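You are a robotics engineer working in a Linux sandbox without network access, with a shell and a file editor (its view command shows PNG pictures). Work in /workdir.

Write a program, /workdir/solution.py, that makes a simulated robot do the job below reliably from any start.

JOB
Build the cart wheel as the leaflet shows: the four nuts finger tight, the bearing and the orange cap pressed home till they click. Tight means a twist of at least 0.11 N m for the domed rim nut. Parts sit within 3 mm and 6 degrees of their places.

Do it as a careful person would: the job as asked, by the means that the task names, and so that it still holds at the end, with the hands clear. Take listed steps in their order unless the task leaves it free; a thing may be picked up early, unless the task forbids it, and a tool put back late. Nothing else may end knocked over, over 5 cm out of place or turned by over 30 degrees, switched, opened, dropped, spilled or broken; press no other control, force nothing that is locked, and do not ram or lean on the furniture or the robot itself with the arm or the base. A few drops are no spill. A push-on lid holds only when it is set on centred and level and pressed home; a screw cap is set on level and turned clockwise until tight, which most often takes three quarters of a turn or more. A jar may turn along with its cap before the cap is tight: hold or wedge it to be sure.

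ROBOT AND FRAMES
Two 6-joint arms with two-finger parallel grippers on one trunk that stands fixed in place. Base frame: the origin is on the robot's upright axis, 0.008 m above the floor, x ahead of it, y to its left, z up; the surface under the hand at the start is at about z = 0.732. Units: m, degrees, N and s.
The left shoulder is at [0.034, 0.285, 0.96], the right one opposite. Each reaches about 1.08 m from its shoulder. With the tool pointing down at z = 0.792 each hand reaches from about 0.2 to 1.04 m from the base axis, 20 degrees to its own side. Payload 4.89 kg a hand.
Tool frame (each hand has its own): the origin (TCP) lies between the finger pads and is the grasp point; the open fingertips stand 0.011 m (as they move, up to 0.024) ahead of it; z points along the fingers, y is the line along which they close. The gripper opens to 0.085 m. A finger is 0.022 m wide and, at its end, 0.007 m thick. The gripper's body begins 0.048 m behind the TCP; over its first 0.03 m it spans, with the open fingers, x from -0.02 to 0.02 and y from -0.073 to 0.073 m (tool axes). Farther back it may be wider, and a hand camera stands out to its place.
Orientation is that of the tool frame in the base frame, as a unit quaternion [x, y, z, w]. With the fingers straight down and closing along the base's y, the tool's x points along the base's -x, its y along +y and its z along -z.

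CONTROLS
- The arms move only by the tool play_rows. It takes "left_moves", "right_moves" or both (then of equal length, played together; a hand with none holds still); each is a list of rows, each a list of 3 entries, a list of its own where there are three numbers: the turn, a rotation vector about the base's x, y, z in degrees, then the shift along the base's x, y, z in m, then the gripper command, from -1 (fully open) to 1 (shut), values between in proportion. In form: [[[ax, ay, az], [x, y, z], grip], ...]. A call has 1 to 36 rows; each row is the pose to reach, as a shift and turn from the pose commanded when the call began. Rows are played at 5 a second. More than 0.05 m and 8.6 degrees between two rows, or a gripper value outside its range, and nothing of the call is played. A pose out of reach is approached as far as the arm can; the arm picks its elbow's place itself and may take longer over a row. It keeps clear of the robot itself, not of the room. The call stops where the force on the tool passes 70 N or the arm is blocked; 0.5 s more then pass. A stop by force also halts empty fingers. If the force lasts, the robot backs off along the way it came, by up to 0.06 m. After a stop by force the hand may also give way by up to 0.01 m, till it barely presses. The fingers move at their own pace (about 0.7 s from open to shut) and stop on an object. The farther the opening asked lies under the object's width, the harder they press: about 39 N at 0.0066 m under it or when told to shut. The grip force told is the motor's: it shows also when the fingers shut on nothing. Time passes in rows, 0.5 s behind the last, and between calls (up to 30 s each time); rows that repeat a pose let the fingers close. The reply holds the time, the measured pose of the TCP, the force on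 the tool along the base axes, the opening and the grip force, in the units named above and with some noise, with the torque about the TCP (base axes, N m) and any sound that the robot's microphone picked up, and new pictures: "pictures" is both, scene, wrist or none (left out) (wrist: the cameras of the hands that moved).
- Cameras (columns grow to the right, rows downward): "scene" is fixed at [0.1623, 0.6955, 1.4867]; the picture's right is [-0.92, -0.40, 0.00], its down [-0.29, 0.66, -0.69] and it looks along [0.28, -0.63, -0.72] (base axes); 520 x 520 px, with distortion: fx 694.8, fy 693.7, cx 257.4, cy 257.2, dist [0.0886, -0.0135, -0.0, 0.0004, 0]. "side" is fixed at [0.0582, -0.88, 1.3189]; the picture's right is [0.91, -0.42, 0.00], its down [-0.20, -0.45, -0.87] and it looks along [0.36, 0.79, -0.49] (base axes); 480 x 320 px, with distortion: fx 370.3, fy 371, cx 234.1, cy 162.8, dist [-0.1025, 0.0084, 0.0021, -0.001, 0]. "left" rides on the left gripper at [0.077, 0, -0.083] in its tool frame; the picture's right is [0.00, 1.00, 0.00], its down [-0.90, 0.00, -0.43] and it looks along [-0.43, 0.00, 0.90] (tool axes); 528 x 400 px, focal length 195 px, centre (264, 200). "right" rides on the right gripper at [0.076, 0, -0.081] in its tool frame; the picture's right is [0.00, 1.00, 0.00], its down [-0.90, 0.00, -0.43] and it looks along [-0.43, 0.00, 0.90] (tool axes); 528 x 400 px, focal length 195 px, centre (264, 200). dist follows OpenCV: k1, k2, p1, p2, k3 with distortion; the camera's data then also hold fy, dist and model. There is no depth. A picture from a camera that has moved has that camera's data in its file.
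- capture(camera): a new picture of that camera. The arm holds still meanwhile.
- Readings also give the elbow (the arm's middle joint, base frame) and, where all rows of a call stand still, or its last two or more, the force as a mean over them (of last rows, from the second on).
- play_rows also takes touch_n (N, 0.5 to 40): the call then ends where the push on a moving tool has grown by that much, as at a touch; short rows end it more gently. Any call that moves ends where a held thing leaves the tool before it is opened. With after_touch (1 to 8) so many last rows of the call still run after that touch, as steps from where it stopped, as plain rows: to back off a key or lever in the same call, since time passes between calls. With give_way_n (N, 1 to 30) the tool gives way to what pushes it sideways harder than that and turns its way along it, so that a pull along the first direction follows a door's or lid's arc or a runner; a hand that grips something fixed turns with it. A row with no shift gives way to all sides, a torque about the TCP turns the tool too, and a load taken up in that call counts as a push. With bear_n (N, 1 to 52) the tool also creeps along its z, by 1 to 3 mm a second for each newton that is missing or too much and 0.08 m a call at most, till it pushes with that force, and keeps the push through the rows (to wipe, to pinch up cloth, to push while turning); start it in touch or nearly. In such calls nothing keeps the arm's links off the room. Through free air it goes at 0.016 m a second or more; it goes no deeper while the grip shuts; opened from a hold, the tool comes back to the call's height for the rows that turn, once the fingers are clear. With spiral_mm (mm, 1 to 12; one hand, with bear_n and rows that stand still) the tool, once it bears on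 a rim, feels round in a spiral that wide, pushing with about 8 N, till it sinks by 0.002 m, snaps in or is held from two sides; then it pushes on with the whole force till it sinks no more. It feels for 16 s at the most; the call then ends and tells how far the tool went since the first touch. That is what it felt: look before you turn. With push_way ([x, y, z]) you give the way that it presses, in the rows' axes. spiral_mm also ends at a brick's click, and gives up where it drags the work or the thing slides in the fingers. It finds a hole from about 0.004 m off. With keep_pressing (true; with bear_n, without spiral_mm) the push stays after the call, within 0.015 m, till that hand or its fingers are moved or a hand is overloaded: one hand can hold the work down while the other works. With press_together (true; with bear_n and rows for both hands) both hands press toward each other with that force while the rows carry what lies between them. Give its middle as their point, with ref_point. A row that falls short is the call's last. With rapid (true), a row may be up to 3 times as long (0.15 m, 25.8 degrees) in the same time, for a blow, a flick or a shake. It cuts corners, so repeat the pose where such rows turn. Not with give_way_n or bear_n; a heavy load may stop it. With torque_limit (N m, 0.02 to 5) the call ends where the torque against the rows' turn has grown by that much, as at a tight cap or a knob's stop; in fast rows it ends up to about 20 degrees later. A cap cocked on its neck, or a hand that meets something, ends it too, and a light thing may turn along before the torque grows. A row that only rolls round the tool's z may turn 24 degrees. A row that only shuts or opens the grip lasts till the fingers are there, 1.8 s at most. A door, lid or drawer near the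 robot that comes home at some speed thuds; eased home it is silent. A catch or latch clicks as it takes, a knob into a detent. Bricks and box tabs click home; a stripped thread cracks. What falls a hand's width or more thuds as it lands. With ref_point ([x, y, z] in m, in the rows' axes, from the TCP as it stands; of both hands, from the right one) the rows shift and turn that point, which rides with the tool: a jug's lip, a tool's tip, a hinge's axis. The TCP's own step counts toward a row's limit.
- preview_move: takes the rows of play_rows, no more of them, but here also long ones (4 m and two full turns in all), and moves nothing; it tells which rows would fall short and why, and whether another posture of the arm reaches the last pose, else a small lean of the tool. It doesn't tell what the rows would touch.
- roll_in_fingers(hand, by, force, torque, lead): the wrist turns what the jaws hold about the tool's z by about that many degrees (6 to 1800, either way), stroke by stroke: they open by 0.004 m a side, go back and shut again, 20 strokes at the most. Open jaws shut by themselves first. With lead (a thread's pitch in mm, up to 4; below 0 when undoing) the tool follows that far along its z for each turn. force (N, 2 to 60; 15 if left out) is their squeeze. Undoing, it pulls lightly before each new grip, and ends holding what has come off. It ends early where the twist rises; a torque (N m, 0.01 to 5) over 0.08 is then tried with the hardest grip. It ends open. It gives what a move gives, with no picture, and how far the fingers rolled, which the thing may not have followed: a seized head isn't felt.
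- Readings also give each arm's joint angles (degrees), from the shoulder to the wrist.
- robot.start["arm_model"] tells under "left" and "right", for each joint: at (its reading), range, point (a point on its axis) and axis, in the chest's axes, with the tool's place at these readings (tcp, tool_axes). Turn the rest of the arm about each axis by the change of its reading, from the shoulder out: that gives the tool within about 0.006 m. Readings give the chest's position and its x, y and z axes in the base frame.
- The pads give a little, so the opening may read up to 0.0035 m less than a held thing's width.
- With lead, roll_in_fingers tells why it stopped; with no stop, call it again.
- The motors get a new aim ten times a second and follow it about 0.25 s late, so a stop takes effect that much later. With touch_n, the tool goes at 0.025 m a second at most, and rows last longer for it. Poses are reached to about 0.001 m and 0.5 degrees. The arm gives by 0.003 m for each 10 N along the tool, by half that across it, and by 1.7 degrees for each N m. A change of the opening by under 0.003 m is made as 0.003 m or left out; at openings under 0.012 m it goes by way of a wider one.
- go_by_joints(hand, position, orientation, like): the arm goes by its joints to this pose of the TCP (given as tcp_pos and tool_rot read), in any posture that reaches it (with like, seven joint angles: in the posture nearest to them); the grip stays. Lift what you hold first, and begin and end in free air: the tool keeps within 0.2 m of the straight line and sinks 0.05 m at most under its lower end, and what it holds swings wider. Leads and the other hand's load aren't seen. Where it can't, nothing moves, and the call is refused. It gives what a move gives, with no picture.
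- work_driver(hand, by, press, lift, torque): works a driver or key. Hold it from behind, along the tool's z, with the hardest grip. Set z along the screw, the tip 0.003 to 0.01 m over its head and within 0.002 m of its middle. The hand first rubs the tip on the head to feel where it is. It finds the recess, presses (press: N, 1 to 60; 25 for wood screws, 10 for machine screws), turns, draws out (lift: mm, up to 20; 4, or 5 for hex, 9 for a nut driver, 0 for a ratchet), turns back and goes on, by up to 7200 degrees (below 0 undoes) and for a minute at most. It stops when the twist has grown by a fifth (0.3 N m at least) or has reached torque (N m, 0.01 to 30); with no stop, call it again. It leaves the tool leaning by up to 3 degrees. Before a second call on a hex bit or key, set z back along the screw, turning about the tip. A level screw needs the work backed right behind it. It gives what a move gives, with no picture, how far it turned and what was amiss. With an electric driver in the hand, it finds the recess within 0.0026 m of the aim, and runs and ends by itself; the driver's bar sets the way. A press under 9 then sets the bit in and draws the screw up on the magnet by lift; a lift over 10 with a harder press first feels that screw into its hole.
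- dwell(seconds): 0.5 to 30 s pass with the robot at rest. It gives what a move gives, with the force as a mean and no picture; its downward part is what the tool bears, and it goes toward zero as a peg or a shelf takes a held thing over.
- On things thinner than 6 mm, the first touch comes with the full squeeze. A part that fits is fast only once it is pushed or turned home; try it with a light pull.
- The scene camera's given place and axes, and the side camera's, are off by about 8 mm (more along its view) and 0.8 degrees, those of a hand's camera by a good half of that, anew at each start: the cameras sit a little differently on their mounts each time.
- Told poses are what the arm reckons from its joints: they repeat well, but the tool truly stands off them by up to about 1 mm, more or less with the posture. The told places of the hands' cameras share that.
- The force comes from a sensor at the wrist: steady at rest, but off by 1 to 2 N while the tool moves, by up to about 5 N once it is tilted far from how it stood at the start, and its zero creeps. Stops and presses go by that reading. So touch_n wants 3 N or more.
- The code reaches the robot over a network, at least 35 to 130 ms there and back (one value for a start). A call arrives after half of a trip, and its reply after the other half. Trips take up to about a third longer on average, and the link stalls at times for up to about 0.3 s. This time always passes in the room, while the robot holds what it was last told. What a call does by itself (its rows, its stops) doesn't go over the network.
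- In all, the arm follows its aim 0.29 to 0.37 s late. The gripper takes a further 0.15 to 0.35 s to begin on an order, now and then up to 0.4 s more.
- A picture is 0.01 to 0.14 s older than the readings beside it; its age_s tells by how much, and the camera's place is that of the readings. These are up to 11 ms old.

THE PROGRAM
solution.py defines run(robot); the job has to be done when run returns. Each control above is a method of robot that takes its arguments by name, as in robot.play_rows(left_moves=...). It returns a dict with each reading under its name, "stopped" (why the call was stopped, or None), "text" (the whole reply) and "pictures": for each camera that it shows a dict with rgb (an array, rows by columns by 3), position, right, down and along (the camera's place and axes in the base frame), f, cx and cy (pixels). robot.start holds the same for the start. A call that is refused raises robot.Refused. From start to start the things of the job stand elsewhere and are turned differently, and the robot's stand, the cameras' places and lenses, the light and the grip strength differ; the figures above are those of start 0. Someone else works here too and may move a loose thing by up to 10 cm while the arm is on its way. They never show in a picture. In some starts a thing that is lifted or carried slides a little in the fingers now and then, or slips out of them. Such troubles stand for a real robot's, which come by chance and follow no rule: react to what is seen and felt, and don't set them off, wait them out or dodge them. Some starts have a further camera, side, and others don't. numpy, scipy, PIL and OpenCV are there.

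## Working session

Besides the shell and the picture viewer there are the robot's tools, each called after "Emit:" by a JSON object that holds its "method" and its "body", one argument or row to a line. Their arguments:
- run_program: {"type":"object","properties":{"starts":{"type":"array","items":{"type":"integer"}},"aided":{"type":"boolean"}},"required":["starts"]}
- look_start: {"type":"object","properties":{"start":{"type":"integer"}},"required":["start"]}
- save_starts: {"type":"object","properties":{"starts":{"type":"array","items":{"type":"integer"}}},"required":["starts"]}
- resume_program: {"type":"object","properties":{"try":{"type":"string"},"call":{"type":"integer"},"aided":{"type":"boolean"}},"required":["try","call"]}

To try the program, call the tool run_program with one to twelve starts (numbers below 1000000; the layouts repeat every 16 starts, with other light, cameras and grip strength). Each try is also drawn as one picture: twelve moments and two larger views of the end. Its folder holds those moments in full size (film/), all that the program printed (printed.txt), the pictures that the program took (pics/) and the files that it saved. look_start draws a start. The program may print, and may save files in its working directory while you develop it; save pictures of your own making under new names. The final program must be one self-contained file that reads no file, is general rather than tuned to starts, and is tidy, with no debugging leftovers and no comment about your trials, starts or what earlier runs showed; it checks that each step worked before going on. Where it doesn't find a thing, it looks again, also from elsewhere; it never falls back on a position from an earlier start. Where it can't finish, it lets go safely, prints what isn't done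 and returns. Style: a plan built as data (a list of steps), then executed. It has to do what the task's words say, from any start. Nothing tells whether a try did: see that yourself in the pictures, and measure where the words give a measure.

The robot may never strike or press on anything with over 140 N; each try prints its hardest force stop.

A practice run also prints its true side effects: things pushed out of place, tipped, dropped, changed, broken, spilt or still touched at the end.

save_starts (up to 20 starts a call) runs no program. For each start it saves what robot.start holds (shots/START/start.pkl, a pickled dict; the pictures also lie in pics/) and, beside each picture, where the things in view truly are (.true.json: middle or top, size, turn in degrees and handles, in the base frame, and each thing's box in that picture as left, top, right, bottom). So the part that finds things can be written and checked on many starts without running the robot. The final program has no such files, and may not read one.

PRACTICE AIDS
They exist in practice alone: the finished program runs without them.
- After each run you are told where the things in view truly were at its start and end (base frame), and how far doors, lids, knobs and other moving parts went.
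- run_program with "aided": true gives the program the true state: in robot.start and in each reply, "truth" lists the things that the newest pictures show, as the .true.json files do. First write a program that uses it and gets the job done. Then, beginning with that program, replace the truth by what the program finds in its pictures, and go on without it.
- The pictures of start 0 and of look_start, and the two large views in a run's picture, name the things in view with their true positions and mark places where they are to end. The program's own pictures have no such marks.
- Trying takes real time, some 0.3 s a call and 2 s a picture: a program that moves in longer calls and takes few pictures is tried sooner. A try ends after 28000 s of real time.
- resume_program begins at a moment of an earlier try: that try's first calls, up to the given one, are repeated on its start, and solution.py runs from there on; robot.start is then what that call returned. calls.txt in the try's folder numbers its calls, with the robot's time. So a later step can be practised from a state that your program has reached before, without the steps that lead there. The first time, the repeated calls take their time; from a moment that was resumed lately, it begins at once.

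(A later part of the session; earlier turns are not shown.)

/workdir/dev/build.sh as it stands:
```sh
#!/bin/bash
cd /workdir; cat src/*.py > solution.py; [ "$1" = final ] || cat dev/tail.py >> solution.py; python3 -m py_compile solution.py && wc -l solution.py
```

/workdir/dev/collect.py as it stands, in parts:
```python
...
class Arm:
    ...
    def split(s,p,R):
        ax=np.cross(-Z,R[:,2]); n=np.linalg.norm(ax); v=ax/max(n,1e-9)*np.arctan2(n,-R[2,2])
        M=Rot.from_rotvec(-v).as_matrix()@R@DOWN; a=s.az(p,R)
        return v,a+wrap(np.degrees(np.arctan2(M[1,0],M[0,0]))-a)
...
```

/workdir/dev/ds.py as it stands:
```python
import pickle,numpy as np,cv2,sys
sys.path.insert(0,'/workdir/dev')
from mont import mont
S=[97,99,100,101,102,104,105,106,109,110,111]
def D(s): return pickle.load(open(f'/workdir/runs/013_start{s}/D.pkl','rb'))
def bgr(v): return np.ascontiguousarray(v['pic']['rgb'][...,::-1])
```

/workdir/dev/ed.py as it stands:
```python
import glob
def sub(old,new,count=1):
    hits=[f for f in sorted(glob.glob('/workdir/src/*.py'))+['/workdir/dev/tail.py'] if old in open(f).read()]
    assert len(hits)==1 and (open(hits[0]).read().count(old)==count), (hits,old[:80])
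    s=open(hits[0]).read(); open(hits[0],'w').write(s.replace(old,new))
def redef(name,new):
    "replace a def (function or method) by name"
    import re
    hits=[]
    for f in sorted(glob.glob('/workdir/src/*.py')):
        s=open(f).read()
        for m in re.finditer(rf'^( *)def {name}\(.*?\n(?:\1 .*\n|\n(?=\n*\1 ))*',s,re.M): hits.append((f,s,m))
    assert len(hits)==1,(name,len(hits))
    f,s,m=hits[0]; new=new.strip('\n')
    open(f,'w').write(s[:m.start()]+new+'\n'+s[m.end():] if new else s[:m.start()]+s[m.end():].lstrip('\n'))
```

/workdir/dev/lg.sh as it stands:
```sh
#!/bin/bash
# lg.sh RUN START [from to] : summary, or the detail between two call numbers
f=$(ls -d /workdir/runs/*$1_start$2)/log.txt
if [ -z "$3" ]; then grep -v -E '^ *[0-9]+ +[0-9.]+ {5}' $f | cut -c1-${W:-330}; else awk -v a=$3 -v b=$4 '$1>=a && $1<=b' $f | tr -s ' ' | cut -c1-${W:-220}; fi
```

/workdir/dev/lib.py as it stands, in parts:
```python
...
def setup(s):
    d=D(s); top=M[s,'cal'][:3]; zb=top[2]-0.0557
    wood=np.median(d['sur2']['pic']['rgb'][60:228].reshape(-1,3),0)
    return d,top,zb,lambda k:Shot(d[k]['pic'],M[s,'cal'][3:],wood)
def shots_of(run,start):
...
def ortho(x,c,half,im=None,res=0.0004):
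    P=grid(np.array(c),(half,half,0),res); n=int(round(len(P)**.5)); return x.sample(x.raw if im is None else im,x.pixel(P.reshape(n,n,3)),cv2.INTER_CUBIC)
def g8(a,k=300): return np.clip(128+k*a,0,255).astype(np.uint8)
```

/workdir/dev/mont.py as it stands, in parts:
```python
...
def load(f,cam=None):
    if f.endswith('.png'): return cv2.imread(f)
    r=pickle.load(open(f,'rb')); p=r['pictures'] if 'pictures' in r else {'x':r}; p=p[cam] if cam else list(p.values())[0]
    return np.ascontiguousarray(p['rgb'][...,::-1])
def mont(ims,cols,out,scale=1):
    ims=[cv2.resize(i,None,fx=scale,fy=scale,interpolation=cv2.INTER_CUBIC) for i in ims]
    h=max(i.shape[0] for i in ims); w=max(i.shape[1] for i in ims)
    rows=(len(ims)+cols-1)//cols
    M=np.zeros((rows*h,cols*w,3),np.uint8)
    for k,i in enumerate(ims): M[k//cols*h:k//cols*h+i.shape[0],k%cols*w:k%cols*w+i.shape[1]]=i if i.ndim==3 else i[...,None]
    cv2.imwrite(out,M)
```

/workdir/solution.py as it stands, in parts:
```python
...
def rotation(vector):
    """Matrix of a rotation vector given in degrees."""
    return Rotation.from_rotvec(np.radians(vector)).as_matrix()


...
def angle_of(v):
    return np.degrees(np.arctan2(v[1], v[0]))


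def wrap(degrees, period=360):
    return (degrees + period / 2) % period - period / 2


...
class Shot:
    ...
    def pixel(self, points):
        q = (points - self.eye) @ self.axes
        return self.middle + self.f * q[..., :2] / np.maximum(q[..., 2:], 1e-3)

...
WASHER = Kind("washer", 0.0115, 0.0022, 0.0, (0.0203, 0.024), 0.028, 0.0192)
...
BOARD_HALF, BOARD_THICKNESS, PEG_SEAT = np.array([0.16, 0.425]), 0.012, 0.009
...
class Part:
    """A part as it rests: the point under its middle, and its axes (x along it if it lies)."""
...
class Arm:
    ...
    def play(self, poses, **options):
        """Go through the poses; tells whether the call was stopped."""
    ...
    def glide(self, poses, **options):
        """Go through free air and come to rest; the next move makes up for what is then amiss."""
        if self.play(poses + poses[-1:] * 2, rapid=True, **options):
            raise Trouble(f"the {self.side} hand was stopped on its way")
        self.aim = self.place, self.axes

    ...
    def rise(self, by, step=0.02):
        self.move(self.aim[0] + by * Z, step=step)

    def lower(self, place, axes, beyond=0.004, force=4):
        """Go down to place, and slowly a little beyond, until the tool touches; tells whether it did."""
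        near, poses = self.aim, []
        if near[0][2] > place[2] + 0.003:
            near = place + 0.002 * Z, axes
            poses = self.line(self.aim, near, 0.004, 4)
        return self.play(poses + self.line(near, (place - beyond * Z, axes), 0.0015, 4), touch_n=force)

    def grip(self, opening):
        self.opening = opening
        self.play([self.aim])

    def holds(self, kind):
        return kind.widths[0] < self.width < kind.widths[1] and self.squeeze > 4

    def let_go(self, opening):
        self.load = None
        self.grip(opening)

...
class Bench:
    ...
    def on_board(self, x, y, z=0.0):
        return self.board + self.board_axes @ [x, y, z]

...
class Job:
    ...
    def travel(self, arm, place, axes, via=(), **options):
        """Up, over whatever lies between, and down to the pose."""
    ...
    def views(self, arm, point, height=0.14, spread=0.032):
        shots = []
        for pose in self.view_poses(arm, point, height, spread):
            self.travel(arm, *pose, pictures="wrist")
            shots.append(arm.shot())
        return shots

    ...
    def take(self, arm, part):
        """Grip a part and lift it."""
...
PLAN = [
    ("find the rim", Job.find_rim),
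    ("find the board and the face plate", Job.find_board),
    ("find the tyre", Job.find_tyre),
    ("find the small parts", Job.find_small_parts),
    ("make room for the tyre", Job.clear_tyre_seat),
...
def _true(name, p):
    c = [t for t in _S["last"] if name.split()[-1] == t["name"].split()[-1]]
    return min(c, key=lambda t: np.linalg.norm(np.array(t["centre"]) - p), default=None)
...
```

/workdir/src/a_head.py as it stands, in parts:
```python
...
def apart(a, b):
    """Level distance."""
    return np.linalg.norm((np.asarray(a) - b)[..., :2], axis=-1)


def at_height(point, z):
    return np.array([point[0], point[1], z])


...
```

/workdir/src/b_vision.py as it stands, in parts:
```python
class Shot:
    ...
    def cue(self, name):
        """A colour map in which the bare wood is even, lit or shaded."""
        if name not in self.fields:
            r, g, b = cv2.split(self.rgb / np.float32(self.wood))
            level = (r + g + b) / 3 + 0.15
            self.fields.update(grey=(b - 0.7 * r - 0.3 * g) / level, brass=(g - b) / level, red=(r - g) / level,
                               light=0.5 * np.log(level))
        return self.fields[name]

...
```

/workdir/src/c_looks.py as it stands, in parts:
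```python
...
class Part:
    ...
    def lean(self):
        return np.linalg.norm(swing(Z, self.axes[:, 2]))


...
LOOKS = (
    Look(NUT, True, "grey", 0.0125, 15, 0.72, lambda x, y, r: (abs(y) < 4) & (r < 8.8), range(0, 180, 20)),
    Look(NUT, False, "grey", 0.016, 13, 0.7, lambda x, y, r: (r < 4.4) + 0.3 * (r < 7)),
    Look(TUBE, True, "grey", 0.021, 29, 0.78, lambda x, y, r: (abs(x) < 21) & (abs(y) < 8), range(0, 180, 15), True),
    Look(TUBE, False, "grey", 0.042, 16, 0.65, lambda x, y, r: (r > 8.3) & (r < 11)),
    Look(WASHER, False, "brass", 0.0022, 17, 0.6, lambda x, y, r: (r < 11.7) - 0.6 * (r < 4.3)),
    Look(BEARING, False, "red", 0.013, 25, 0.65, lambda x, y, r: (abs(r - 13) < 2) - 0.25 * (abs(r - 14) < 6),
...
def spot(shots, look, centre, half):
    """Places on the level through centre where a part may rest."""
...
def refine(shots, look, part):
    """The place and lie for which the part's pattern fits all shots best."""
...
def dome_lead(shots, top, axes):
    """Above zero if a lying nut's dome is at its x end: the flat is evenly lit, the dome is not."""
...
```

View /workdir/v/a.png

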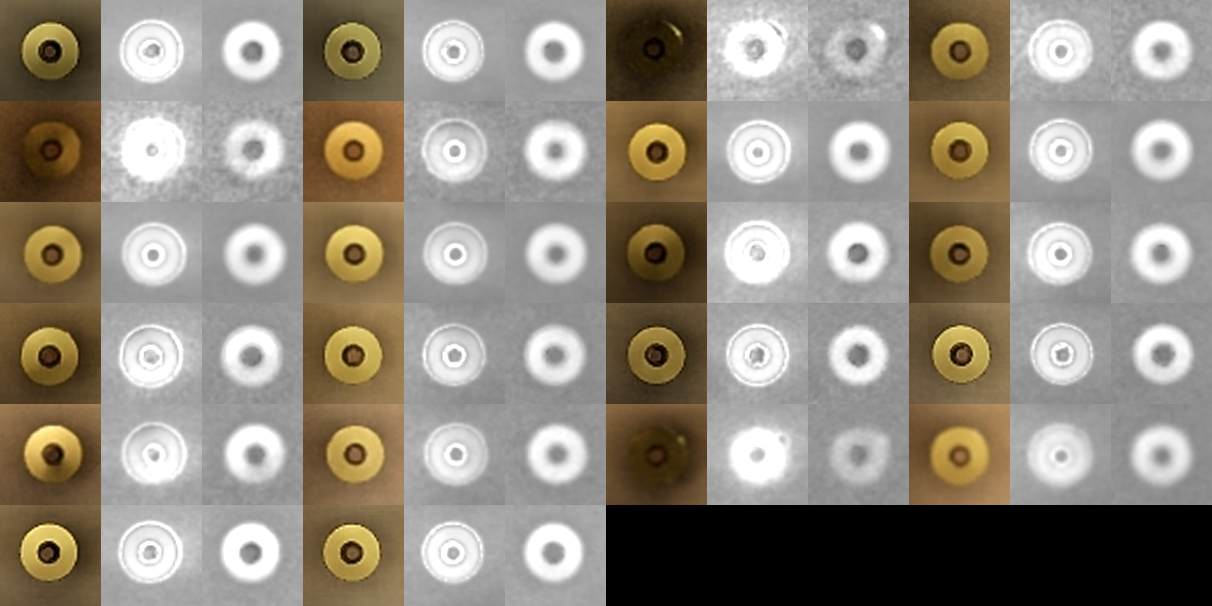

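```bash
cd /workdir/dev; cat > t4.py <<'E'
from lib import *
import collections
R=collections.defaultdict(list)
for s in S:
    d,top,zb,sh=setup(s)
    for k in d:
        if k.endswith('_0') and not k.startswith('plate'):
            t=d[k]['target']; shots=[sh(k),sh(k[:-1]+'1')]
            if k.startswith('wash'): t=min([x for x in d[k]['truth'] if 'washer' in x['name']],key=lambda x:apart(x['centre'],t['centre']))
            c=[refine(shots,L,x) for L in LOOKS for z in(zb+.004,zb-0.008) for x in spot(shots,L,at_height(t['centre'],z),0.012)]
            c.sort(key=lambda x:-x.score)
            if not c: continue
            b=c[0]; o=max([x.score for x in c if (x.kind,x.lying)!=(b.kind,b.lying)],default=0)
            assert b.kind.name.split()[-1]==t['name'].split()[-1],(s,k)
            e=(b.foot-at_height(t['centre'],t['foot_top_z'][0]))*1e3
            if b.lean()<9: R[b.kind.name,b.lying].append([b.score,b.score-o,np.hypot(*e[:2]),e[2],e@b.axes[:,0],dome_lead(shots,b.foot+0.0125*Z,b.axes)])
np.set_printoptions(precision=2)
for k,v in R.items(): v=np.array(v); print(k,len(v),'min',v.min(0),'mean',v.mean(0),'max',v.max(0))
E
python3 t4.py; python3 - <<'E'
from ed import *
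sub('''            self.fields.update(grey=(b - 0.7 * r - 0.3 * g) / level, brass=(g - b) / level, red=(r - g) / level,
                               light=0.5 * np.log(level))
''','''            near, around = (cv2.GaussianBlur(level, (0, 0), blur) for blur in (1.2, 12))
            self.fields.update(grey=(b - 0.7 * r - 0.3 * g) / near, red=(r - g) / near,
                               brass=(2 * g - r - b) / around, light=0.5 * np.log(level))
''')
sub("0.6, lambda x, y, r: (r < 11.7) - 0.6 * (r < 4.3))","0.72, lambda x, y, r: (r > 4.3) & (r < 11.5))")
E
python3 t4.py; ./build.sh
```

```text
('nut', True) 43 min [ 0.8   0.05  0.09 -2.34 -2.19  1.19] mean [ 0.89  0.15  1.12 -0.15 -0.94  3.42] max [0.94 0.24 2.19 4.41 0.78 5.68]
('washer', False) 22 min [ 0.6   0.6   0.13 -4.77 -1.67 -1.61] mean [ 0.77  0.77  1.15 -2.91  0.04 -0.13] max [0.92 0.92 1.99 0.13 1.68 0.44]
('spacer tube', True) 2 min [ 0.88  0.25  0.96 -0.09  0.51 -0.2 ] mean [ 0.9   0.28  1.31 -0.    0.62 -0.17] max [ 0.91  0.3   1.66  0.09  0.73 -0.14]
('cap', False) 9 min [ 0.94  0.46  0.05 -1.04 -0.9  -1.99] mean [ 0.95  0.64  0.52  0.05  0.04 -0.25] max [0.96 0.95 0.96 1.11 0.57 0.75]
('spacer tube', False) 9 min [ 0.83  0.3   0.32  0.02 -0.75 -0.97] mean [ 0.86  0.49  0.63  0.43 -0.18  0.03] max [0.89 0.88 0.87 1.03 0.57 1.69]
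('bearing', False) 9 min [ 0.92  0.46  0.3  -0.37 -1.72 -1.93] mean [ 0.95  0.48  0.71  0.13 -0.42  0.13] max [0.97 0.51 1.88 0.8  0.4  1.63]
('nut', False) 1 min [ 0.82  0.13  1.38 -0.45 -1.01 -0.78] mean [ 0.82  0.13  1.38 -0.45 -1.01 -0.78] max [ 0.82  0.13  1.38 -0.45 -1.01 -0.78]
('nut', True) 43 min [ 0.82  0.05  0.16 -2.42 -2.28  1.24] mean [ 0.9   0.15  1.14 -0.14 -0.96  3.43] max [0.94 0.24 2.28 4.62 0.79 5.56]
('washer', False) 22 min [ 0.9   0.9   0.17 -1.55 -1.51 -1.6 ] mean [ 0.95  0.95  0.78 -0.52 -0.15 -0.1 ] max [0.97 0.97 1.61 1.18 1.15 0.6 ]
('spacer tube', True) 2 min [ 0.87  0.24  1.02 -0.12  0.51 -0.22] mean [ 0.89  0.27  1.33  0.06  0.63 -0.19] max [ 0.9   0.29  1.64  0.23  0.75 -0.15]
('cap', False) 9 min [ 0.94  0.94  0.03 -1.1  -0.94 -2.  ] mean [ 0.96  0.96  0.51  0.11 -0.   -0.25] max [0.96 0.96 0.99 1.24 0.53 0.76]
('spacer tube', False) 9 min [ 0.84  0.32  0.33  0.03 -0.76 -0.96] mean [ 0.87  0.44  0.63  0.42 -0.18  0.02] max [0.91 0.86 0.86 0.99 0.56 1.7 ]
('bearing', False) 9 min [ 0.91  0.41  0.34 -0.39 -1.76 -1.92] mean [ 0.94  0.58  0.73  0.12 -0.42  0.14] max [0.96 0.94 1.93 0.8  0.43 1.57]
('nut', False) 1 min [ 0.81  0.13  1.44 -0.38 -1.06 -0.82] mean [ 0.81  0.13  1.44 -0.38 -1.06 -0.82] max [ 0.81  0.13  1.44 -0.38 -1.06 -0.82]
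1301 solution.py
```

Emit:
{"method": "run_program", "body": {
  "starts": [97],
  "aided": true
}}

```text
start 97: the program ran to its end; ended at 1024 s after 717 calls; force stops 0; side effects: none; picture: runs/016_start97/film.png
truly, at the start (base frame, m): flat-free tyre middle [0.527, 0.362, 0.774], turned 14.0 degrees; rim face plate middle [0.603, -0.207, 0.755], turned -64.0 degrees; bearing spacer tube middle [0.434, -0.446, 0.746], turned 8.0 degrees; rim washer middle [0.38, 0.122, 0.758], turned -84.0 degrees; rim washer middle [0.386, 0.061, 0.758], turned -84.0 degrees; rim washer middle [0.392, -0.001, 0.758], turned -84.0 degrees; rim washer middle [0.398, -0.063, 0.758], turned -84.0 degrees; wheel bearing middle [0.665, -0.395, 0.749], turned 7.0 degrees; hub dust cap middle [0.512, -0.458, 0.742], turned 66.0 degrees; domed rim nut middle [0.377, -0.324, 0.742], turned 100.0 degrees; domed rim nut middle [0.401, -0.218, 0.754], turned 78.0 degrees; domed rim nut middle [0.453, -0.098, 0.754], turned -13.0 degrees; domed rim nut middle [0.41, -0.373, 0.754], turned 138.0 degrees; wheel rim middle [0.518, 0.03, 0.786], turned -84.0 degrees; cart wheel kit board middle [0.518, 0.03, 0.752], turned -84.0 degrees; cart wheel leaflet middle [0.825, 0.156, 0.869], turned -83.0 degrees
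truly, at the end (base frame, m): flat-free tyre middle [0.527, 0.362, 0.774], turned 14.0 degrees; rim face plate middle [0.603, -0.207, 0.755], turned -64.0 degrees; bearing spacer tube middle [0.434, -0.446, 0.746], turned 8.0 degrees; rim washer middle [0.38, 0.122, 0.758], turned -84.0 degrees; rim washer middle [0.386, 0.061, 0.758], turned -84.0 degrees; rim washer middle [0.38, 0.197, 0.749], turned -82.0 degrees; rim washer middle [0.445, -0.271, 0.749], turned -84.0 degrees; wheel bearing middle [0.665, -0.395, 0.749], turned 7.0 degrees; hub dust cap middle [0.512, -0.458, 0.742], turned 66.0 degrees; domed rim nut middle [0.377, -0.324, 0.742], turned 100.0 degrees; domed rim nut middle [0.401, -0.218, 0.754], turned 78.0 degrees; domed rim nut middle [0.435, -0.159, 0.754], turned 165.0 degrees; domed rim nut middle [0.41, -0.373, 0.754], turned 138.0 degrees; cart wheel leaflet middle [0.825, 0.156, 0.869], turned -83.0 degrees
Not done: make room for the tyre; put the tyre on the rim; put on the face plate; measure the studs; put on washer 1; put on washer 2; put on washer 3; put on washer 4; measure the studs; screw on nut 1; screw on nut 2; screw on nut 3; screw on nut 4; measure the hub; put in the spacer tube; press in the bearing; press on the cap; take the hands clear
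```

```bash
cd /workdir; W=200 dev/lg.sh 016 97 | awk '$1>=79' | head -90
```

```text
  80  122.7   inspect <washer [-128.  -18.    9.] lean=0 s=0.73 err=[ 0.4  0.1 -0.1] dyaw=84 tilt=0>
  81  122.7   choose_grasp rough=False lean=0 roll=8 open=28
  95  145.4   inspect 
  97  147.3   survey <plate [  59. -243.    0.] 0.00> <tyre [ 33. 332.   0.] 0.00> <cap [ -56. -485.  -12.] 0.96> <nut lying [-142. -236.    0.] 0.92> <nut lying [-149. -391.    0.] 0.91> <washer [-12
 101  153.0   inspect <nut lying [ -80. -160.    0.] lean=0 s=0.93 err=[-0.2  1.  -0.1] dyaw=-86 tilt=90>
 102  153.0   choose_grasp rough=False lean=12 roll=68 open=24
 117  176.5   inspect 
 119  178.5   survey <plate [  59. -243.    0.] 0.00> <tyre [ 33. 332.   0.] 0.00> <cap [ -56. -485.  -12.] 0.96> <nut lying [-142. -236.    0.] 0.92> <nut lying [-149. -391.    0.] 0.91> <washer [-12
 123  184.2   inspect <nut lying [ -81. -159.    0.] lean=0 s=0.93 err=[ 0.7  0.9 -0.1] dyaw=-88 tilt=90>
 124  184.2   choose_grasp rough=False lean=12 roll=69 open=24
 139  207.5   inspect 
 141  209.4   survey <plate [  59. -243.    0.] 0.00> <tyre [ 33. 332.   0.] 0.00> <cap [ -56. -485.  -12.] 0.96> <nut lying [-142. -236.    0.] 0.92> <nut lying [-149. -391.    0.] 0.91> <washer [-12
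 145  215.1   inspect <nut lying [ -82. -159.    0.] lean=0 s=0.93 err=[-0.   0.5 -0.1] dyaw=-87 tilt=90>
 146  215.1   choose_grasp rough=False lean=12 roll=69 open=24
 154  227.0 TROUBLE clear_tyre_seat the nut slipped out of the fingers
 154  227.0 STEP recover
 156  229.5 STEP clear_tyre_seat
 160  235.7   inspect 
 162  237.6   survey <plate [  59. -243.    0.] 0.00> <tyre [ 33. 332.   0.] 0.00> <cap [ -56. -485.  -12.] 0.96> <nut lying [-142. -236.    0.] 0.92> <nut lying [-149. -391.    0.] 0.91> <washer [-12
 166  243.3   inspect <nut lying [ -67. -178.    0.] lean=0 s=0.89 err=[ 0.4 -0.3 -0.1] dyaw=93 tilt=90>
 167  243.3   choose_grasp rough=False lean=12 roll=2 open=24
 182  267.2   inspect 
 184  269.1   survey <plate [  59. -243.    0.] 0.00> <tyre [ 33. 332.   0.] 0.00> <cap [ -56. -485.  -12.] 0.96> <nut lying [-142. -236.    0.] 0.92> <nut lying [-149. -391.    0.] 0.91> <washer [-12
 188  275.0   inspect <nut lying [ -81. -179.    0.] lean=0 s=0.90 err=[ 1.1  0.1 -0.1] dyaw=93 tilt=90>
 189  275.0   choose_grasp rough=False lean=12 roll=3 open=24
 204  298.2   inspect 
 206  300.2   survey <plate [  59. -243.    0.] 0.00> <tyre [ 33. 332.   0.] 0.00> <cap [ -56. -485.  -12.] 0.96> <nut lying [-142. -236.    0.] 0.92> <nut lying [-149. -391.    0.] 0.91> <washer [-12
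 210  306.1   inspect <nut lying [-101. -178.    0.] lean=0 s=0.88 err=[ 1.2 -0.3 -0.1] dyaw=95 tilt=90>
 211  306.1   choose_grasp rough=False lean=12 roll=6 open=24
 226  330.0   inspect 
 228  332.0   survey <plate [  59. -243.    0.] 0.00> <tyre [ 33. 332.   0.] 0.00> <cap [ -56. -485.  -12.] 0.96> <nut lying [-142. -236.    0.] 0.92> <nut lying [-149. -391.    0.] 0.91> <washer [-12
 232  337.9   inspect <nut lying [-101. -180.    0.] lean=0 s=0.88 err=[ 0.3  0.2 -0.1] dyaw=96 tilt=90>
 233  337.9   choose_grasp rough=False lean=12 roll=14 open=24
 248  361.0   inspect 
 250  363.0   survey <plate [  59. -243.    0.] 0.00> <tyre [ 33. 332.   0.] 0.00> <cap [ -56. -485.  -12.] 0.96> <nut lying [-142. -236.    0.] 0.92> <nut lying [-149. -391.    0.] 0.91> <washer [-12
 254  368.4   inspect 
 256  370.4   survey <plate [  59. -243.    0.] 0.00> <tyre [ 33. 332.   0.] 0.00> <cap [ -56. -485.  -12.] 0.96> <nut lying [-142. -236.    0.] 0.92> <nut lying [-149. -391.    0.] 0.91> <nut lying [
 260  375.9   inspect 
 262  377.8   survey <plate [  59. -243.    0.] 0.00> <tyre [ 33. 332.   0.] 0.00> <cap [ -56. -485.  -12.] 0.96> <nut lying [-142. -236.    0.] 0.92> <nut lying [-149. -391.    0.] 0.91> <nut lying [
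 266  384.7   inspect <washer [-101. -300.    0.] lean=0 s=0.92 err=[-0.2  0.1 -0.1] dyaw=112 tilt=0>
 267  384.7   choose_grasp rough=False lean=0 roll=27 open=28
 273  395.5 TROUBLE clear_tyre_seat the washer slipped out of the fingers
 273  395.5 STEP recover
 275  398.0 STEP clear_tyre_seat
 279  404.6   inspect 
 281  406.5   survey <plate [  59. -243.    0.] 0.00> <tyre [ 33. 332.   0.] 0.00> <cap [ -56. -485.  -12.] 0.96> <nut lying [-142. -236.    0.] 0.92> <nut lying [-149. -391.    0.] 0.91> <nut lying [
 285  412.2   inspect 
 287  414.1   survey <plate [  59. -243.    0.] 0.00> <tyre [ 33. 332.   0.] 0.00> <cap [ -56. -485.  -12.] 0.96> <nut lying [-142. -236.    0.] 0.92> <nut lying [-149. -391.    0.] 0.91> <nut lying [
 291  420.4   inspect <nut lying [-100. -178.    0.] lean=0 s=0.88 err=[ 0.4  0.2 -0.1] dyaw=96 tilt=90>
 292  420.4   choose_grasp rough=False lean=12 roll=17 open=24
 307  443.4   inspect 
 309  445.4   survey <plate [  59. -243.    0.] 0.00> <tyre [ 33. 332.   0.] 0.00> <cap [ -56. -485.  -12.] 0.96> <nut lying [-142. -236.    0.] 0.92> <nut lying [-149. -391.    0.] 0.91> <nut lying [
 313  451.0   inspect 
 315  453.0   survey <plate [  59. -243.    0.] 0.00> <tyre [ 33. 332.   0.] 0.00> <cap [ -56. -485.  -12.] 0.96> <nut lying [-142. -236.    0.] 0.92> <nut lying [-149. -391.    0.] 0.91> <nut lying [
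 319  459.2   inspect <nut lying [-101. -178.    0.] lean=0 s=0.91 err=[ 1.   0.6 -0.1] dyaw=96 tilt=90>
 320  459.2   choose_grasp rough=False lean=12 roll=21 open=24
 335  482.5   inspect 
 337  484.4   survey <plate [  59. -243.    0.] 0.00> <tyre [ 33. 332.   0.] 0.00> <cap [ -56. -485.  -12.] 0.96> <nut lying [-142. -236.    0.] 0.92> <nut lying [-149. -391.    0.] 0.91> <nut lying [
 341  489.9   inspect 
 343  491.8   survey <plate [  59. -243.    0.] 0.00> <tyre [ 33. 332.   0.] 0.00> <cap [ -56. -485.  -12.] 0.96> <nut lying [-142. -236.    0.] 0.92> <nut lying [-149. -391.    0.] 0.91> <nut lying [
 347  497.3   inspect 
 349  499.2   survey <plate [  59. -243.    0.] 0.00> <tyre [ 33. 332.   0.] 0.00> <cap [ -56. -485.  -12.] 0.96> <nut lying [-142. -236.    0.] 0.92> <nut lying [-149. -391.    0.] 0.91> <nut lying [
 353  506.1   inspect <washer [-102. -297.    0.] lean=0 s=0.91 err=[-0.1 -0.1 -0.1] dyaw=112 tilt=0>
 354  506.1   choose_grasp rough=False lean=0 roll=27 open=28
 360  516.8 TROUBLE clear_tyre_seat the washer slipped out of the fingers
 360  516.8 STEP recover
 362  519.1 STEP clear_tyre_seat
 366  525.6   inspect 
 368  527.6   survey <plate [  59. -243.    0.] 0.00> <tyre [ 33. 332.   0.] 0.00> <cap [ -56. -485.  -12.] 0.96> <nut lying [-142. -236.    0.] 0.92> <nut lying [-149. -391.    0.] 0.91> <nut lying [
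 372  533.5   inspect <nut lying [-101. -179.    0.] lean=0 s=0.89 err=[ 0.8 -0.1 -0.1] dyaw=96 tilt=90>
 373  533.5   choose_grasp rough=False lean=12 roll=25 open=24
 388  556.8   inspect 
 390  558.7   survey <plate [  59. -243.    0.] 0.00> <tyre [ 33. 332.   0.] 0.00> <cap [ -56. -485.  -12.] 0.96> <nut lying [-142. -236.    0.] 0.92> <nut lying [-149. -391.    0.] 0.91> <nut lying [
 394  564.6   inspect <nut lying [-101. -178.    0.] lean=0 s=0.91 err=[ 0.2  0.6 -0.1] dyaw=94 tilt=90>
 395  564.6   choose_grasp rough=False lean=12 roll=27 open=24
 410  587.7   inspect 
 412  589.6   survey <plate [  59. -243.    0.] 0.00> <tyre [ 33. 332.   0.] 0.00> <cap [ -56. -485.  -12.] 0.96> <nut lying [-142. -236.    0.] 0.92> <nut lying [-149. -391.    0.] 0.91> <nut lying [
 416  595.5   inspect <nut lying [-101. -179.    0.] lean=0 s=0.90 err=[ 0.4  0.1 -0.1] dyaw=95 tilt=90>
 417  595.5   choose_grasp rough=False lean=12 roll=30 open=24
 432  618.8   inspect 
 434  620.7   survey <plate [  59. -243.    0.] 0.00> <tyre [ 33. 332.   0.] 0.00> <cap [ -56. -485.  -12.] 0.96> <nut lying [-142. -236.    0.] 0.92> <nut lying [-149. -391.    0.] 0.91> <nut lying [
 438  626.2   inspect 
 440  628.2   survey <plate [  59. -243.    0.] 0.00> <tyre [ 33. 332.   0.] 0.00> <cap [ -56. -485.  -12.] 0.96> <nut lying [-142. -236.    0.] 0.92> <nut lying [-149. -391.    0.] 0.91> <nut lying [
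 444  633.7   inspect 
 446  635.6   survey <plate [  59. -243.    0.] 0.00> <tyre [ 33. 332.   0.] 0.00> <cap [ -56. -485.  -12.] 0.96> <nut lying [-142. -236.    0.] 0.92> <nut lying [-149. -391.    0.] 0.91> <nut lying [
 450  642.5   inspect <washer [-103. -296.    0.] lean=0 s=0.92 err=[-0.6 -0.1 -0.1] dyaw=112 tilt=0>
 451  642.5   choose_grasp rough=False lean=0 roll=27 open=28
 458  655.9 TROUBLE clear_tyre_seat the fingers did not get the washer
 458  655.9 STEP recover
 458  655.9 STEP clear_tyre_seat
```

```bash
cd /workdir; W=900 dev/lg.sh 016 97 | awk '$1>=33 && $1<=97' | grep -v STEP | sed 's/.*tyre[^>]*>//' | tr -s ' '; dev/lg.sh 016 97 147 155; dev/lg.sh 016 97 268 274;  dev/lg.sh 016 97 357 360
```

```text
 <cap [ -56. -485. -12.] 0.96> <nut lying [ -78. -121. 0.] 0.93> <nut lying [-142. -236. 0.] 0.92> <nut lying [-149. -391. 0.] 0.91> <washer [-127. 106. 4.] 0.91> <washer [-128. -21. 4.] 0.91> <washer [-128. -79. 4.] 0.90> <washer [-128. 43. 4.] 0.90> <nut lying [-178. -338. -12.] 0.87> <tube lying [-133. -466. -12.] 0.83> <bearing [ 103. -440. -12.] 0.74>
 37 60.4 inspect <nut lying [ -77. -121. 0.] lean=0 s=0.93 err=[ 0.3 0.2 -0.1] dyaw=-90 tilt=90>
 38 60.4 choose_grasp rough=False lean=12 roll=59 open=24
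 53 84.3 inspect 
 <cap [ -56. -485. -12.] 0.96> <nut lying [-142. -236. 0.] 0.92> <nut lying [-149. -391. 0.] 0.91> <washer [-127. 106. 4.] 0.91> <washer [-128. -79. 4.] 0.90> <washer [-128. 43. 4.] 0.90> <nut lying [-178. -338. -12.] 0.87> <tube lying [-133. -466. -12.] 0.83> <bearing [ 103. -440. -12.] 0.74> <nut lying [ -80. -160. 0.] 0.00> <washer [-129. -18. 4.] 0.83>
 59 91.6 inspect <washer [-128. -81. 9.] lean=0 s=0.80 err=[ 0.4 0.1 -0.1] dyaw=112 tilt=0>
 60 91.6 choose_grasp rough=False lean=0 roll=43 open=28
 74 115.2 inspect 
 <cap [ -56. -485. -12.] 0.96> <nut lying [-142. -236. 0.] 0.92> <nut lying [-149. -391. 0.] 0.91> <washer [-127. 106. 4.] 0.91> <nut lying [-178. -338. -12.] 0.87> <tube lying [-133. -466. -12.] 0.83> <bearing [ 103. -440. -12.] 0.74> <nut lying [ -80. -160. 0.] 0.00> <washer [-129. -18. 4.] 0.83> <washer [-100. -300. 0.] 0.00> <nut [-128. 43. 0.] 0.81>
 80 122.7 inspect <washer [-128. -18. 9.] lean=0 s=0.73 err=[ 0.4 0.1 -0.1] dyaw=84 tilt=0>
 81 122.7 choose_grasp rough=False lean=0 roll=8 open=28
 95 145.4 inspect 
 <cap [ -56. -485. -12.] 0.96> <nut lying [-142. -236. 0.] 0.92> <nut lying [-149. -391. 0.] 0.91> <washer [-127. 106. 4.] 0.91> <nut lying [-178. -338. -12.] 0.87> <tube lying [-133. -466. -12.] 0.83> <bearing [ 103. -440. -12.] 0.74> <nut lying [ -80. -160. 0.] 0.00> <washer [-100. -300. 0.] 0.00> <washer [-120. 180. 0.] 0.00> <nut [-128. 43. 0.] 0.74>
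 147 218.1 glide<travel r 8 [ -83.9 -168.2 51.4] F [-1. -0. 1.] Tz=-0.02 w=24.4/0 
 148 219.4 glide<settle_at r 3 [ -84. -168.5 50.2] F [-0. -0. 1.] Tz=0.0 w=24.4/0 
 149 222.1 lower<take r 11 [ -84.1 -168.4 25.7] F [-0. -0. 2.] Tz=0.0 w=24.4/0 the force on the tool changed by as much as was 
 150 223.1 move<rise r 1 [ -84.1 -168.3 26.8] F [-0. -1. 1.] Tz=0.0 w=24.4/0 
 151 224.4 grip<take r 1 [ -83.6 -168.5 29.2] F [-0. -1. 7.] Tz=0.0 w=13.6/36 
 152 225.7 move<rise r 3 [ -83.9 -168.5 34.2] F [-0. -1. 0.] Tz=-0.02 w=13.6/36 held[0.5 0. 1.6] tilt=90 
 154 227.0 glide<travel r 7 [ -82.2 -168.9 51.7] F [-0. -1. 1.] Tz=-0.01 w=0.0/26 held[ 19.1 -16.4 21.6] tilt=90 the held thing left the tool; the commanded pose 
 154 227.0 TROUBLE clear_tyre_seat the nut slipped out of the fingers
 154 227.0 STEP recover
 155 228.3 grip<let_go r 1 [ -81.9 -169.3 51.3] F [-1. -0. 1.] Tz=-0.02 w=22.8/0 
 268 387.4 glide<travel r 7 [-100.4 -300.2 40.8] F [-0. 0. -0.] Tz=0.02 w=28.4/0 
 269 388.8 glide<settle_at r 3 [-101.2 -299.5 39.7] F [-0. -0. -0.] Tz=0.0 w=28.4/0 
 270 391.1 lower<take r 9 [-100.5 -299.7 23.7] F [-0. -0. 0.] Tz=0.02 w=28.4/0 the force on the tool changed by as much as was 
 271 392.0 move<rise r 1 [-100.5 -299.7 23.7] F [-2. -1. 8.] Tz=0.01 w=28.4/0 
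 272 394.2 grip<take r 1 [-100.5 -299.6 24.1] F [-3. -0. 8.] Tz=0.01 w=21.2/15 
 273 395.5 move<rise r 5 [ -99.8 -299.1 26.8] F [-0. -0. -1.] Tz=0.01 w=19.6/0 held[1.1 3.2 2.6] tilt=0 the held thing left the tool; the commanded pose 
 273 395.5 TROUBLE clear_tyre_seat the washer slipped out of the fingers
 273 395.5 STEP recover
 274 396.9 grip<let_go r 1 [-100. -299.3 27.2] F [-1. -0. -1.] Tz=0.01 w=28.4/0 
 357 512.4 lower<take r 9 [-102. -296.4 23.6] F [0. 0. 1.] Tz=0.01 w=28.4/0 the force on the tool changed by as much as was 
 358 513.3 move<rise r 1 [-102. -296.4 23.6] F [-2. 0. 9.] Tz=-0.01 w=28.4/0 
 359 515.3 grip<take r 1 [-102.1 -296.3 24.1] F [-2. -1. 9.] Tz=0.0 w=20.8/6 
 360 516.8 move<rise r 5 [-102. -296.4 28.7] F [-0. -0. -1.] Tz=0.01 w=14.4/0 held[-0.4 0.7 4.5] tilt=0 the held thing left the tool; the commanded pose 
 360 516.8 TROUBLE clear_tyre_seat the washer slipped out of the fingers
 360 516.8 STEP recover
```

```bash
cd /workdir; W=150 dev/lg.sh 016 97 41 49; W=150 dev/lg.sh 016 97 63 70;  W=150 dev/lg.sh 016 97 84 90; grep -A1 'grip<take' runs/016_start97/log.txt | grep -o -E '(\[[^]]*\] F \[[^]]*\]|w=.*\])' | tr -s ' ' | sed -E 's/\[ ?[^ ]+ [^ ]+ ([^ ]+) ?\] F \[.* ([^ ]+)\]/z\1 F\2/' | paste -sd' ' | cut -c1-1500
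cd dev; cat > t8.py <<'E'
from lib import *
G=shots_of('016',97); ims=[]
for n in (51,52,53,72,73,74):
    x=G(n); t=min([t for t in x.truth if 'washer' in t['name']],key=lambda t:apart(t['centre'],x.eye))
    ims+=[ortho(x,t['centre'],0.02),g8(ortho(x,t['centre'],0.02,x.cue('brass')),200)]
mont(ims,12,'/workdir/v/a.png')
E
python3 t8.py
```

```text
 41 68.1 lower<take r 11 [ -80.4 -129.9 25.5] F [-0. -0. 2.] Tz=0.0 w=24.4/0 the force on the tool changed by as much as was 
 42 69.0 move<rise r 1 [ -80.6 -130. 26.6] F [-0. -0. 1.] Tz=0.0 w=24.4/0 
 43 70.3 grip<take r 1 [ -80.6 -130. 26.7] F [ 0. -0. 2.] Tz=0.01 w=14.8/36 
 44 71.7 move<rise r 3 [ -80.4 -129.8 34. ] F [-0. -0. 0.] Tz=0.0 w=14.8/36 held[-0.1 0.4 -0.6] tilt=90 
 46 74.2 glide<travel r 8 [ -83.3 -168.8 39.4] F [-0. -0. 1.] Tz=0.0 w=14.8/36 held[ 1. 0.2 -0.3] tilt=90 
 47 76.1 lower<put_down r 10 [ -82.8 -169.2 26.7] F [ 0. -1. 1.] Tz=0.01 w=14.8/36 held[ 0.4 -0.2 -0.9] tilt=90 the force on the tool changed by as mu
 48 77.4 grip<let_go r 1 [ -82.9 -169.1 26.7] F [-0. -0. 1.] Tz=0.01 w=26.0/0 
 49 78.5 move<rise r 2 [ -83.2 -169. 46.6] F [ 0. -0. 0.] Tz=-0.01 w=26.0/0 
 63 98.2 lower<take r 7 [-129.2 -81. 27.4] F [-0. -0. 0.] Tz=0.02 w=28.8/0 
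 64 99.5 grip<take r 1 [-129.1 -80.9 27.4] F [-1. -1. 1.] Tz=0.03 w=21.2/17 
 65 100.9 move<rise r 3 [-128.7 -80.9 35.2] F [-1. -0. -0.] Tz=0.01 w=21.2/17 held[-1.2 0.5 -1. ] tilt=0 
 67 104.4 glide<travel r 13 [-100.6 -300.1 35.5] F [ 0. -0. 0.] Tz=0.0 w=21.2/18 held[-0.5 -0. -0.7] tilt=1 
 68 106.3 lower<put_down r 10 [-100.7 -300.2 24.2] F [-0. -0. 1.] Tz=0.01 w=21.2/8 held[-0.6 -0.1 -1. ] tilt=0 the force on the tool changed by as muc
 69 107.5 grip<let_go r 1 [-100.8 -300.2 24.2] F [-0. -0. 0.] Tz=0.02 w=32.8/0 
 70 108.6 move<rise r 2 [-100.2 -300.7 44. ] F [-0. 0. -1.] Tz=0.0 w=32.8/0 
 84 129.5 lower<take r 7 [-128.4 -18.3 28.3] F [-0. -0. 0.] Tz=0.02 w=27.6/0 
 85 131.0 grip<take r 1 [-128.4 -18.3 28.3] F [-0. 0. 0.] Tz=0.02 w=22.8/17 
 86 132.3 move<rise r 3 [-128.2 -18.4 36.2] F [-0. 0. -1.] Tz=-0.01 w=22.8/17 held[0.2 0.3 0. ] tilt=0 
 88 135.6 glide<travel r 12 [-120.3 180.6 36.1] F [ 0. -0. 0.] Tz=0.02 w=22.8/18 held[ 0.3 0.8 -0.1] tilt=0 
 89 137.7 lower<put_down r 10 [-119.7 179.9 23.8] F [-0. -0. 1.] Tz=0.02 w=22.8/17 held[ 0.3 0.2 -0.4] tilt=0 the force on the tool changed by as much
 90 139.1 grip<let_go r 1 [-119.7 179.9 23.8] F [-0. -0. 0.] Tz=0.02 w=34.0/0 
z26.7 F2. z34. F0. w=14.8/36 held[-0.1 0.4 -0.6] z27.4 F1. z35.2 F-0. w=21.2/17 held[-1.2 0.5 -1. ] z28.3 F0. z36.2 F-1. w=22.8/17 held[0.2 0.3 0. ] z28.7 F7. z34.3 F1. w=13.6/36 held[0.5 0.2 1.8] z28.9 F9. z34.1 F0. w=13.6/36 held[0.5 0. 0.5] z29.2 F7. z34.2 F0. w=13.6/36 held[0.5 0. 1.6] z29.1 F6. z34.5 F-0. w=13.6/36 held[1.4 0. 1.8] z28.6 F4. z34.4 F-1. w=13.6/35 held[0.7 0.2 0.8] z26.8 F1. z34.6 F-1. w=15.2/36 held[ 1.1 0.1 -0.2] z28.5 F4. z34.2 F-1. w=13.6/35 held[0.9 0.3 1.5] z24.1 F8. z26.8 F-1. w=19.6/0 held[1.1 3.2 2.6] z28.7 F6. z34.2 F-0. w=13.6/36 held[ 1.1 -0.2 1.5] z28.6 F6. z34.3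 F-0. w=13.6/35 held[ 0.8 -0.1 1.6] z24.1 F9. z28.7 F-1. w=14.4/0 held[-0.4 0.7 4.5] z28.9 F6. z34.3 F-0. w=13.6/35 held[0.3 0. 0.7] z28.8 F5. z34.4 F-0. w=13.6/36 held[ 0.9 -0.3 0.7] z26.9 F2. z34. F-0. w=14.8/36 held[ 0.8 -0.2 -0.7] z25.4 F4. z25.8 F-1. z40. F-1. z24.1 F8. z27.8 F-0. w=19.2/0 held[0.1 2.6 3.6] z26.7 F1. z34. F-1. w=14.8/36 held[-0.5 0.6 -0.5] z28.6 F4. z34.2 F-1. w=13.6/36 held[ 1.5 -0.2 1.4] z29. F6. z34.2 F-0. w=13.6/36 held[ 0.3 -0.4 0.6] z26.6 F0. z33.9 F-0. w=14.8/36 held[ 1.3 -0. -0.9] z26.7 F1. z34.4 F-0. w=14.8/36 held[ 0.6 0.2 -0.3] z26.6 F1. z34.5 F-0. w=15.2/36 held[ 0.5 -0. -0.1] z29. F7. z34.3 F-0. w=13.6/36 held[ 0.7 -0.2 0.6] z26.6 F0. z34.4 F-0. w=14.8/36 held[ 0.3 -0.1 -0.3] z26.6 F0. z34.6 F-0. w=14.8/36 held[ 0.2 0.3 -0.9] z28.8 F6. z34.1 F-0. w=13.6/36 held[ 1. -0.1 1.4]
```

View /workdir/v/a.png

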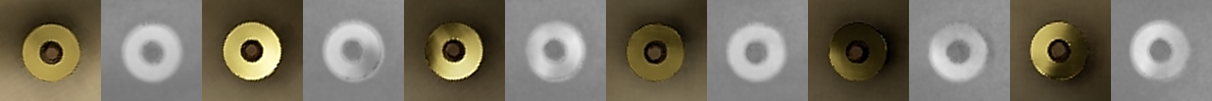

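```bash
cd /workdir/dev; cat > t8.py <<'E'
from lib import *
G=shots_of('016',97); np.set_printoptions(precision=2)
for ns in ((51,52,53),(72,73,74)):
    sh=[G(n) for n in ns]; x=sh[0]; t=min([t for t in x.truth if 'washer' in t['name']],key=lambda t:apart(t['centre'],np.mean([s.eye for s in sh],0)))
    L=LOOKS[4]; print(t['size'],[s.pixel(np.array(t['centre'])) for s in sh],x.wood)
    for g in spot(sh,L,at_height(t['centre'],x.b[0][2]+0.004),0.02):
        p=refine(sh,L,g); print(g.score,p.score,(p.foot-t['centre'])*1e3)
E
python3 t8.py
cat > exp1.py <<'E'

def exp(self):
    arm, bench = self.right, self.bench
    def truth(p): return np.array(_true("washer", p)["centre"])
    self.views(arm, bench.on_board(-0.128, -0.08), 0.2, 0)
    ax = bench.board_axes @ rotation(22.5 * Z)
    for y in (-0.081,):
        c = truth(bench.on_board(-0.128, y)); part = Part(WASHER, at_height(c, bench.board[2] + PEG_SEAT), ax); bench.loose.append(part)
        self.take(arm, part)
    axes = arm.load.axes
    spot = bench.on_board(-0.11, 0.15) if False else bench.on_board(0.115, -0.1)
    self.travel(arm, spot + 0.036 * Z, axes); arm.lower(spot + 0.024 * Z, axes); arm.let_go(0.028); arm.rise(0.008)
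    V = dict(A=(3, .0192, .028, .002), B=(0.7, .0192, .028, .002), C=(7, .0192, .028, .002), D=(3, .0202, .028, .002), E=(3, .017, .028, .002),
             F=(3, .0196, .0245, .002), G=(0, .0202, .028, .002), H=(3, .0192, .028, .02), I=(7, .0205, .0245, .002))
    out = []
    for rep in range(2):
      for k, (press, shut, op, step) in V.items():
        c = truth(arm.place); yaw = _true("washer", c)["yaw"]
        R = rotation(wrap(yaw + 22.5 - angle_of(axes[:, 0]), 45) * Z) @ axes
        p = at_height(c, bench.board[2] + 0.024); arm.opening = op
        arm.glide([(p + 0.006 * Z, R)]); arm.lower(p, R)
        if press: arm.rise(-press / 1000)
        arm.grip(shut); a = f"{arm.width*1e3:.1f}/{arm.squeeze:.0f}"
        arm.rise(0.005 + press / 1000, step=step); arm.play([arm.aim] * 5); ok = arm.holds(WASHER)
        out.append(f"{k}:{a}{'+' if ok else '-'}")
        if ok: arm.lower(p, R); arm.grip(0.028); arm.rise(0.006)
    print(" ".join(out))
Job.exp = exp
PLAN[2:] = [("exp", Job.exp)]
TRIES = 1
E
./build.sh; cat exp1.py >> ../solution.py
```

```text
[0.023, 0.023, 0.002] [array([219.77, 105.73]), array([259.4 , 173.26]), array([300.25, 105.99])] [166.49 149.74 113.04]
0.87028825 0.6952796990919818 [ 0.35  0.01 -0.53]
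[0.023, 0.023, 0.002] [array([219.52, 102.79]), array([261.44, 171.2 ]), array([300.73, 101.37])] [166.49 149.74 113.04]
0.840001 0.5746391323738598 [ 0.3  -0.57 -0.53]
1301 solution.py
```

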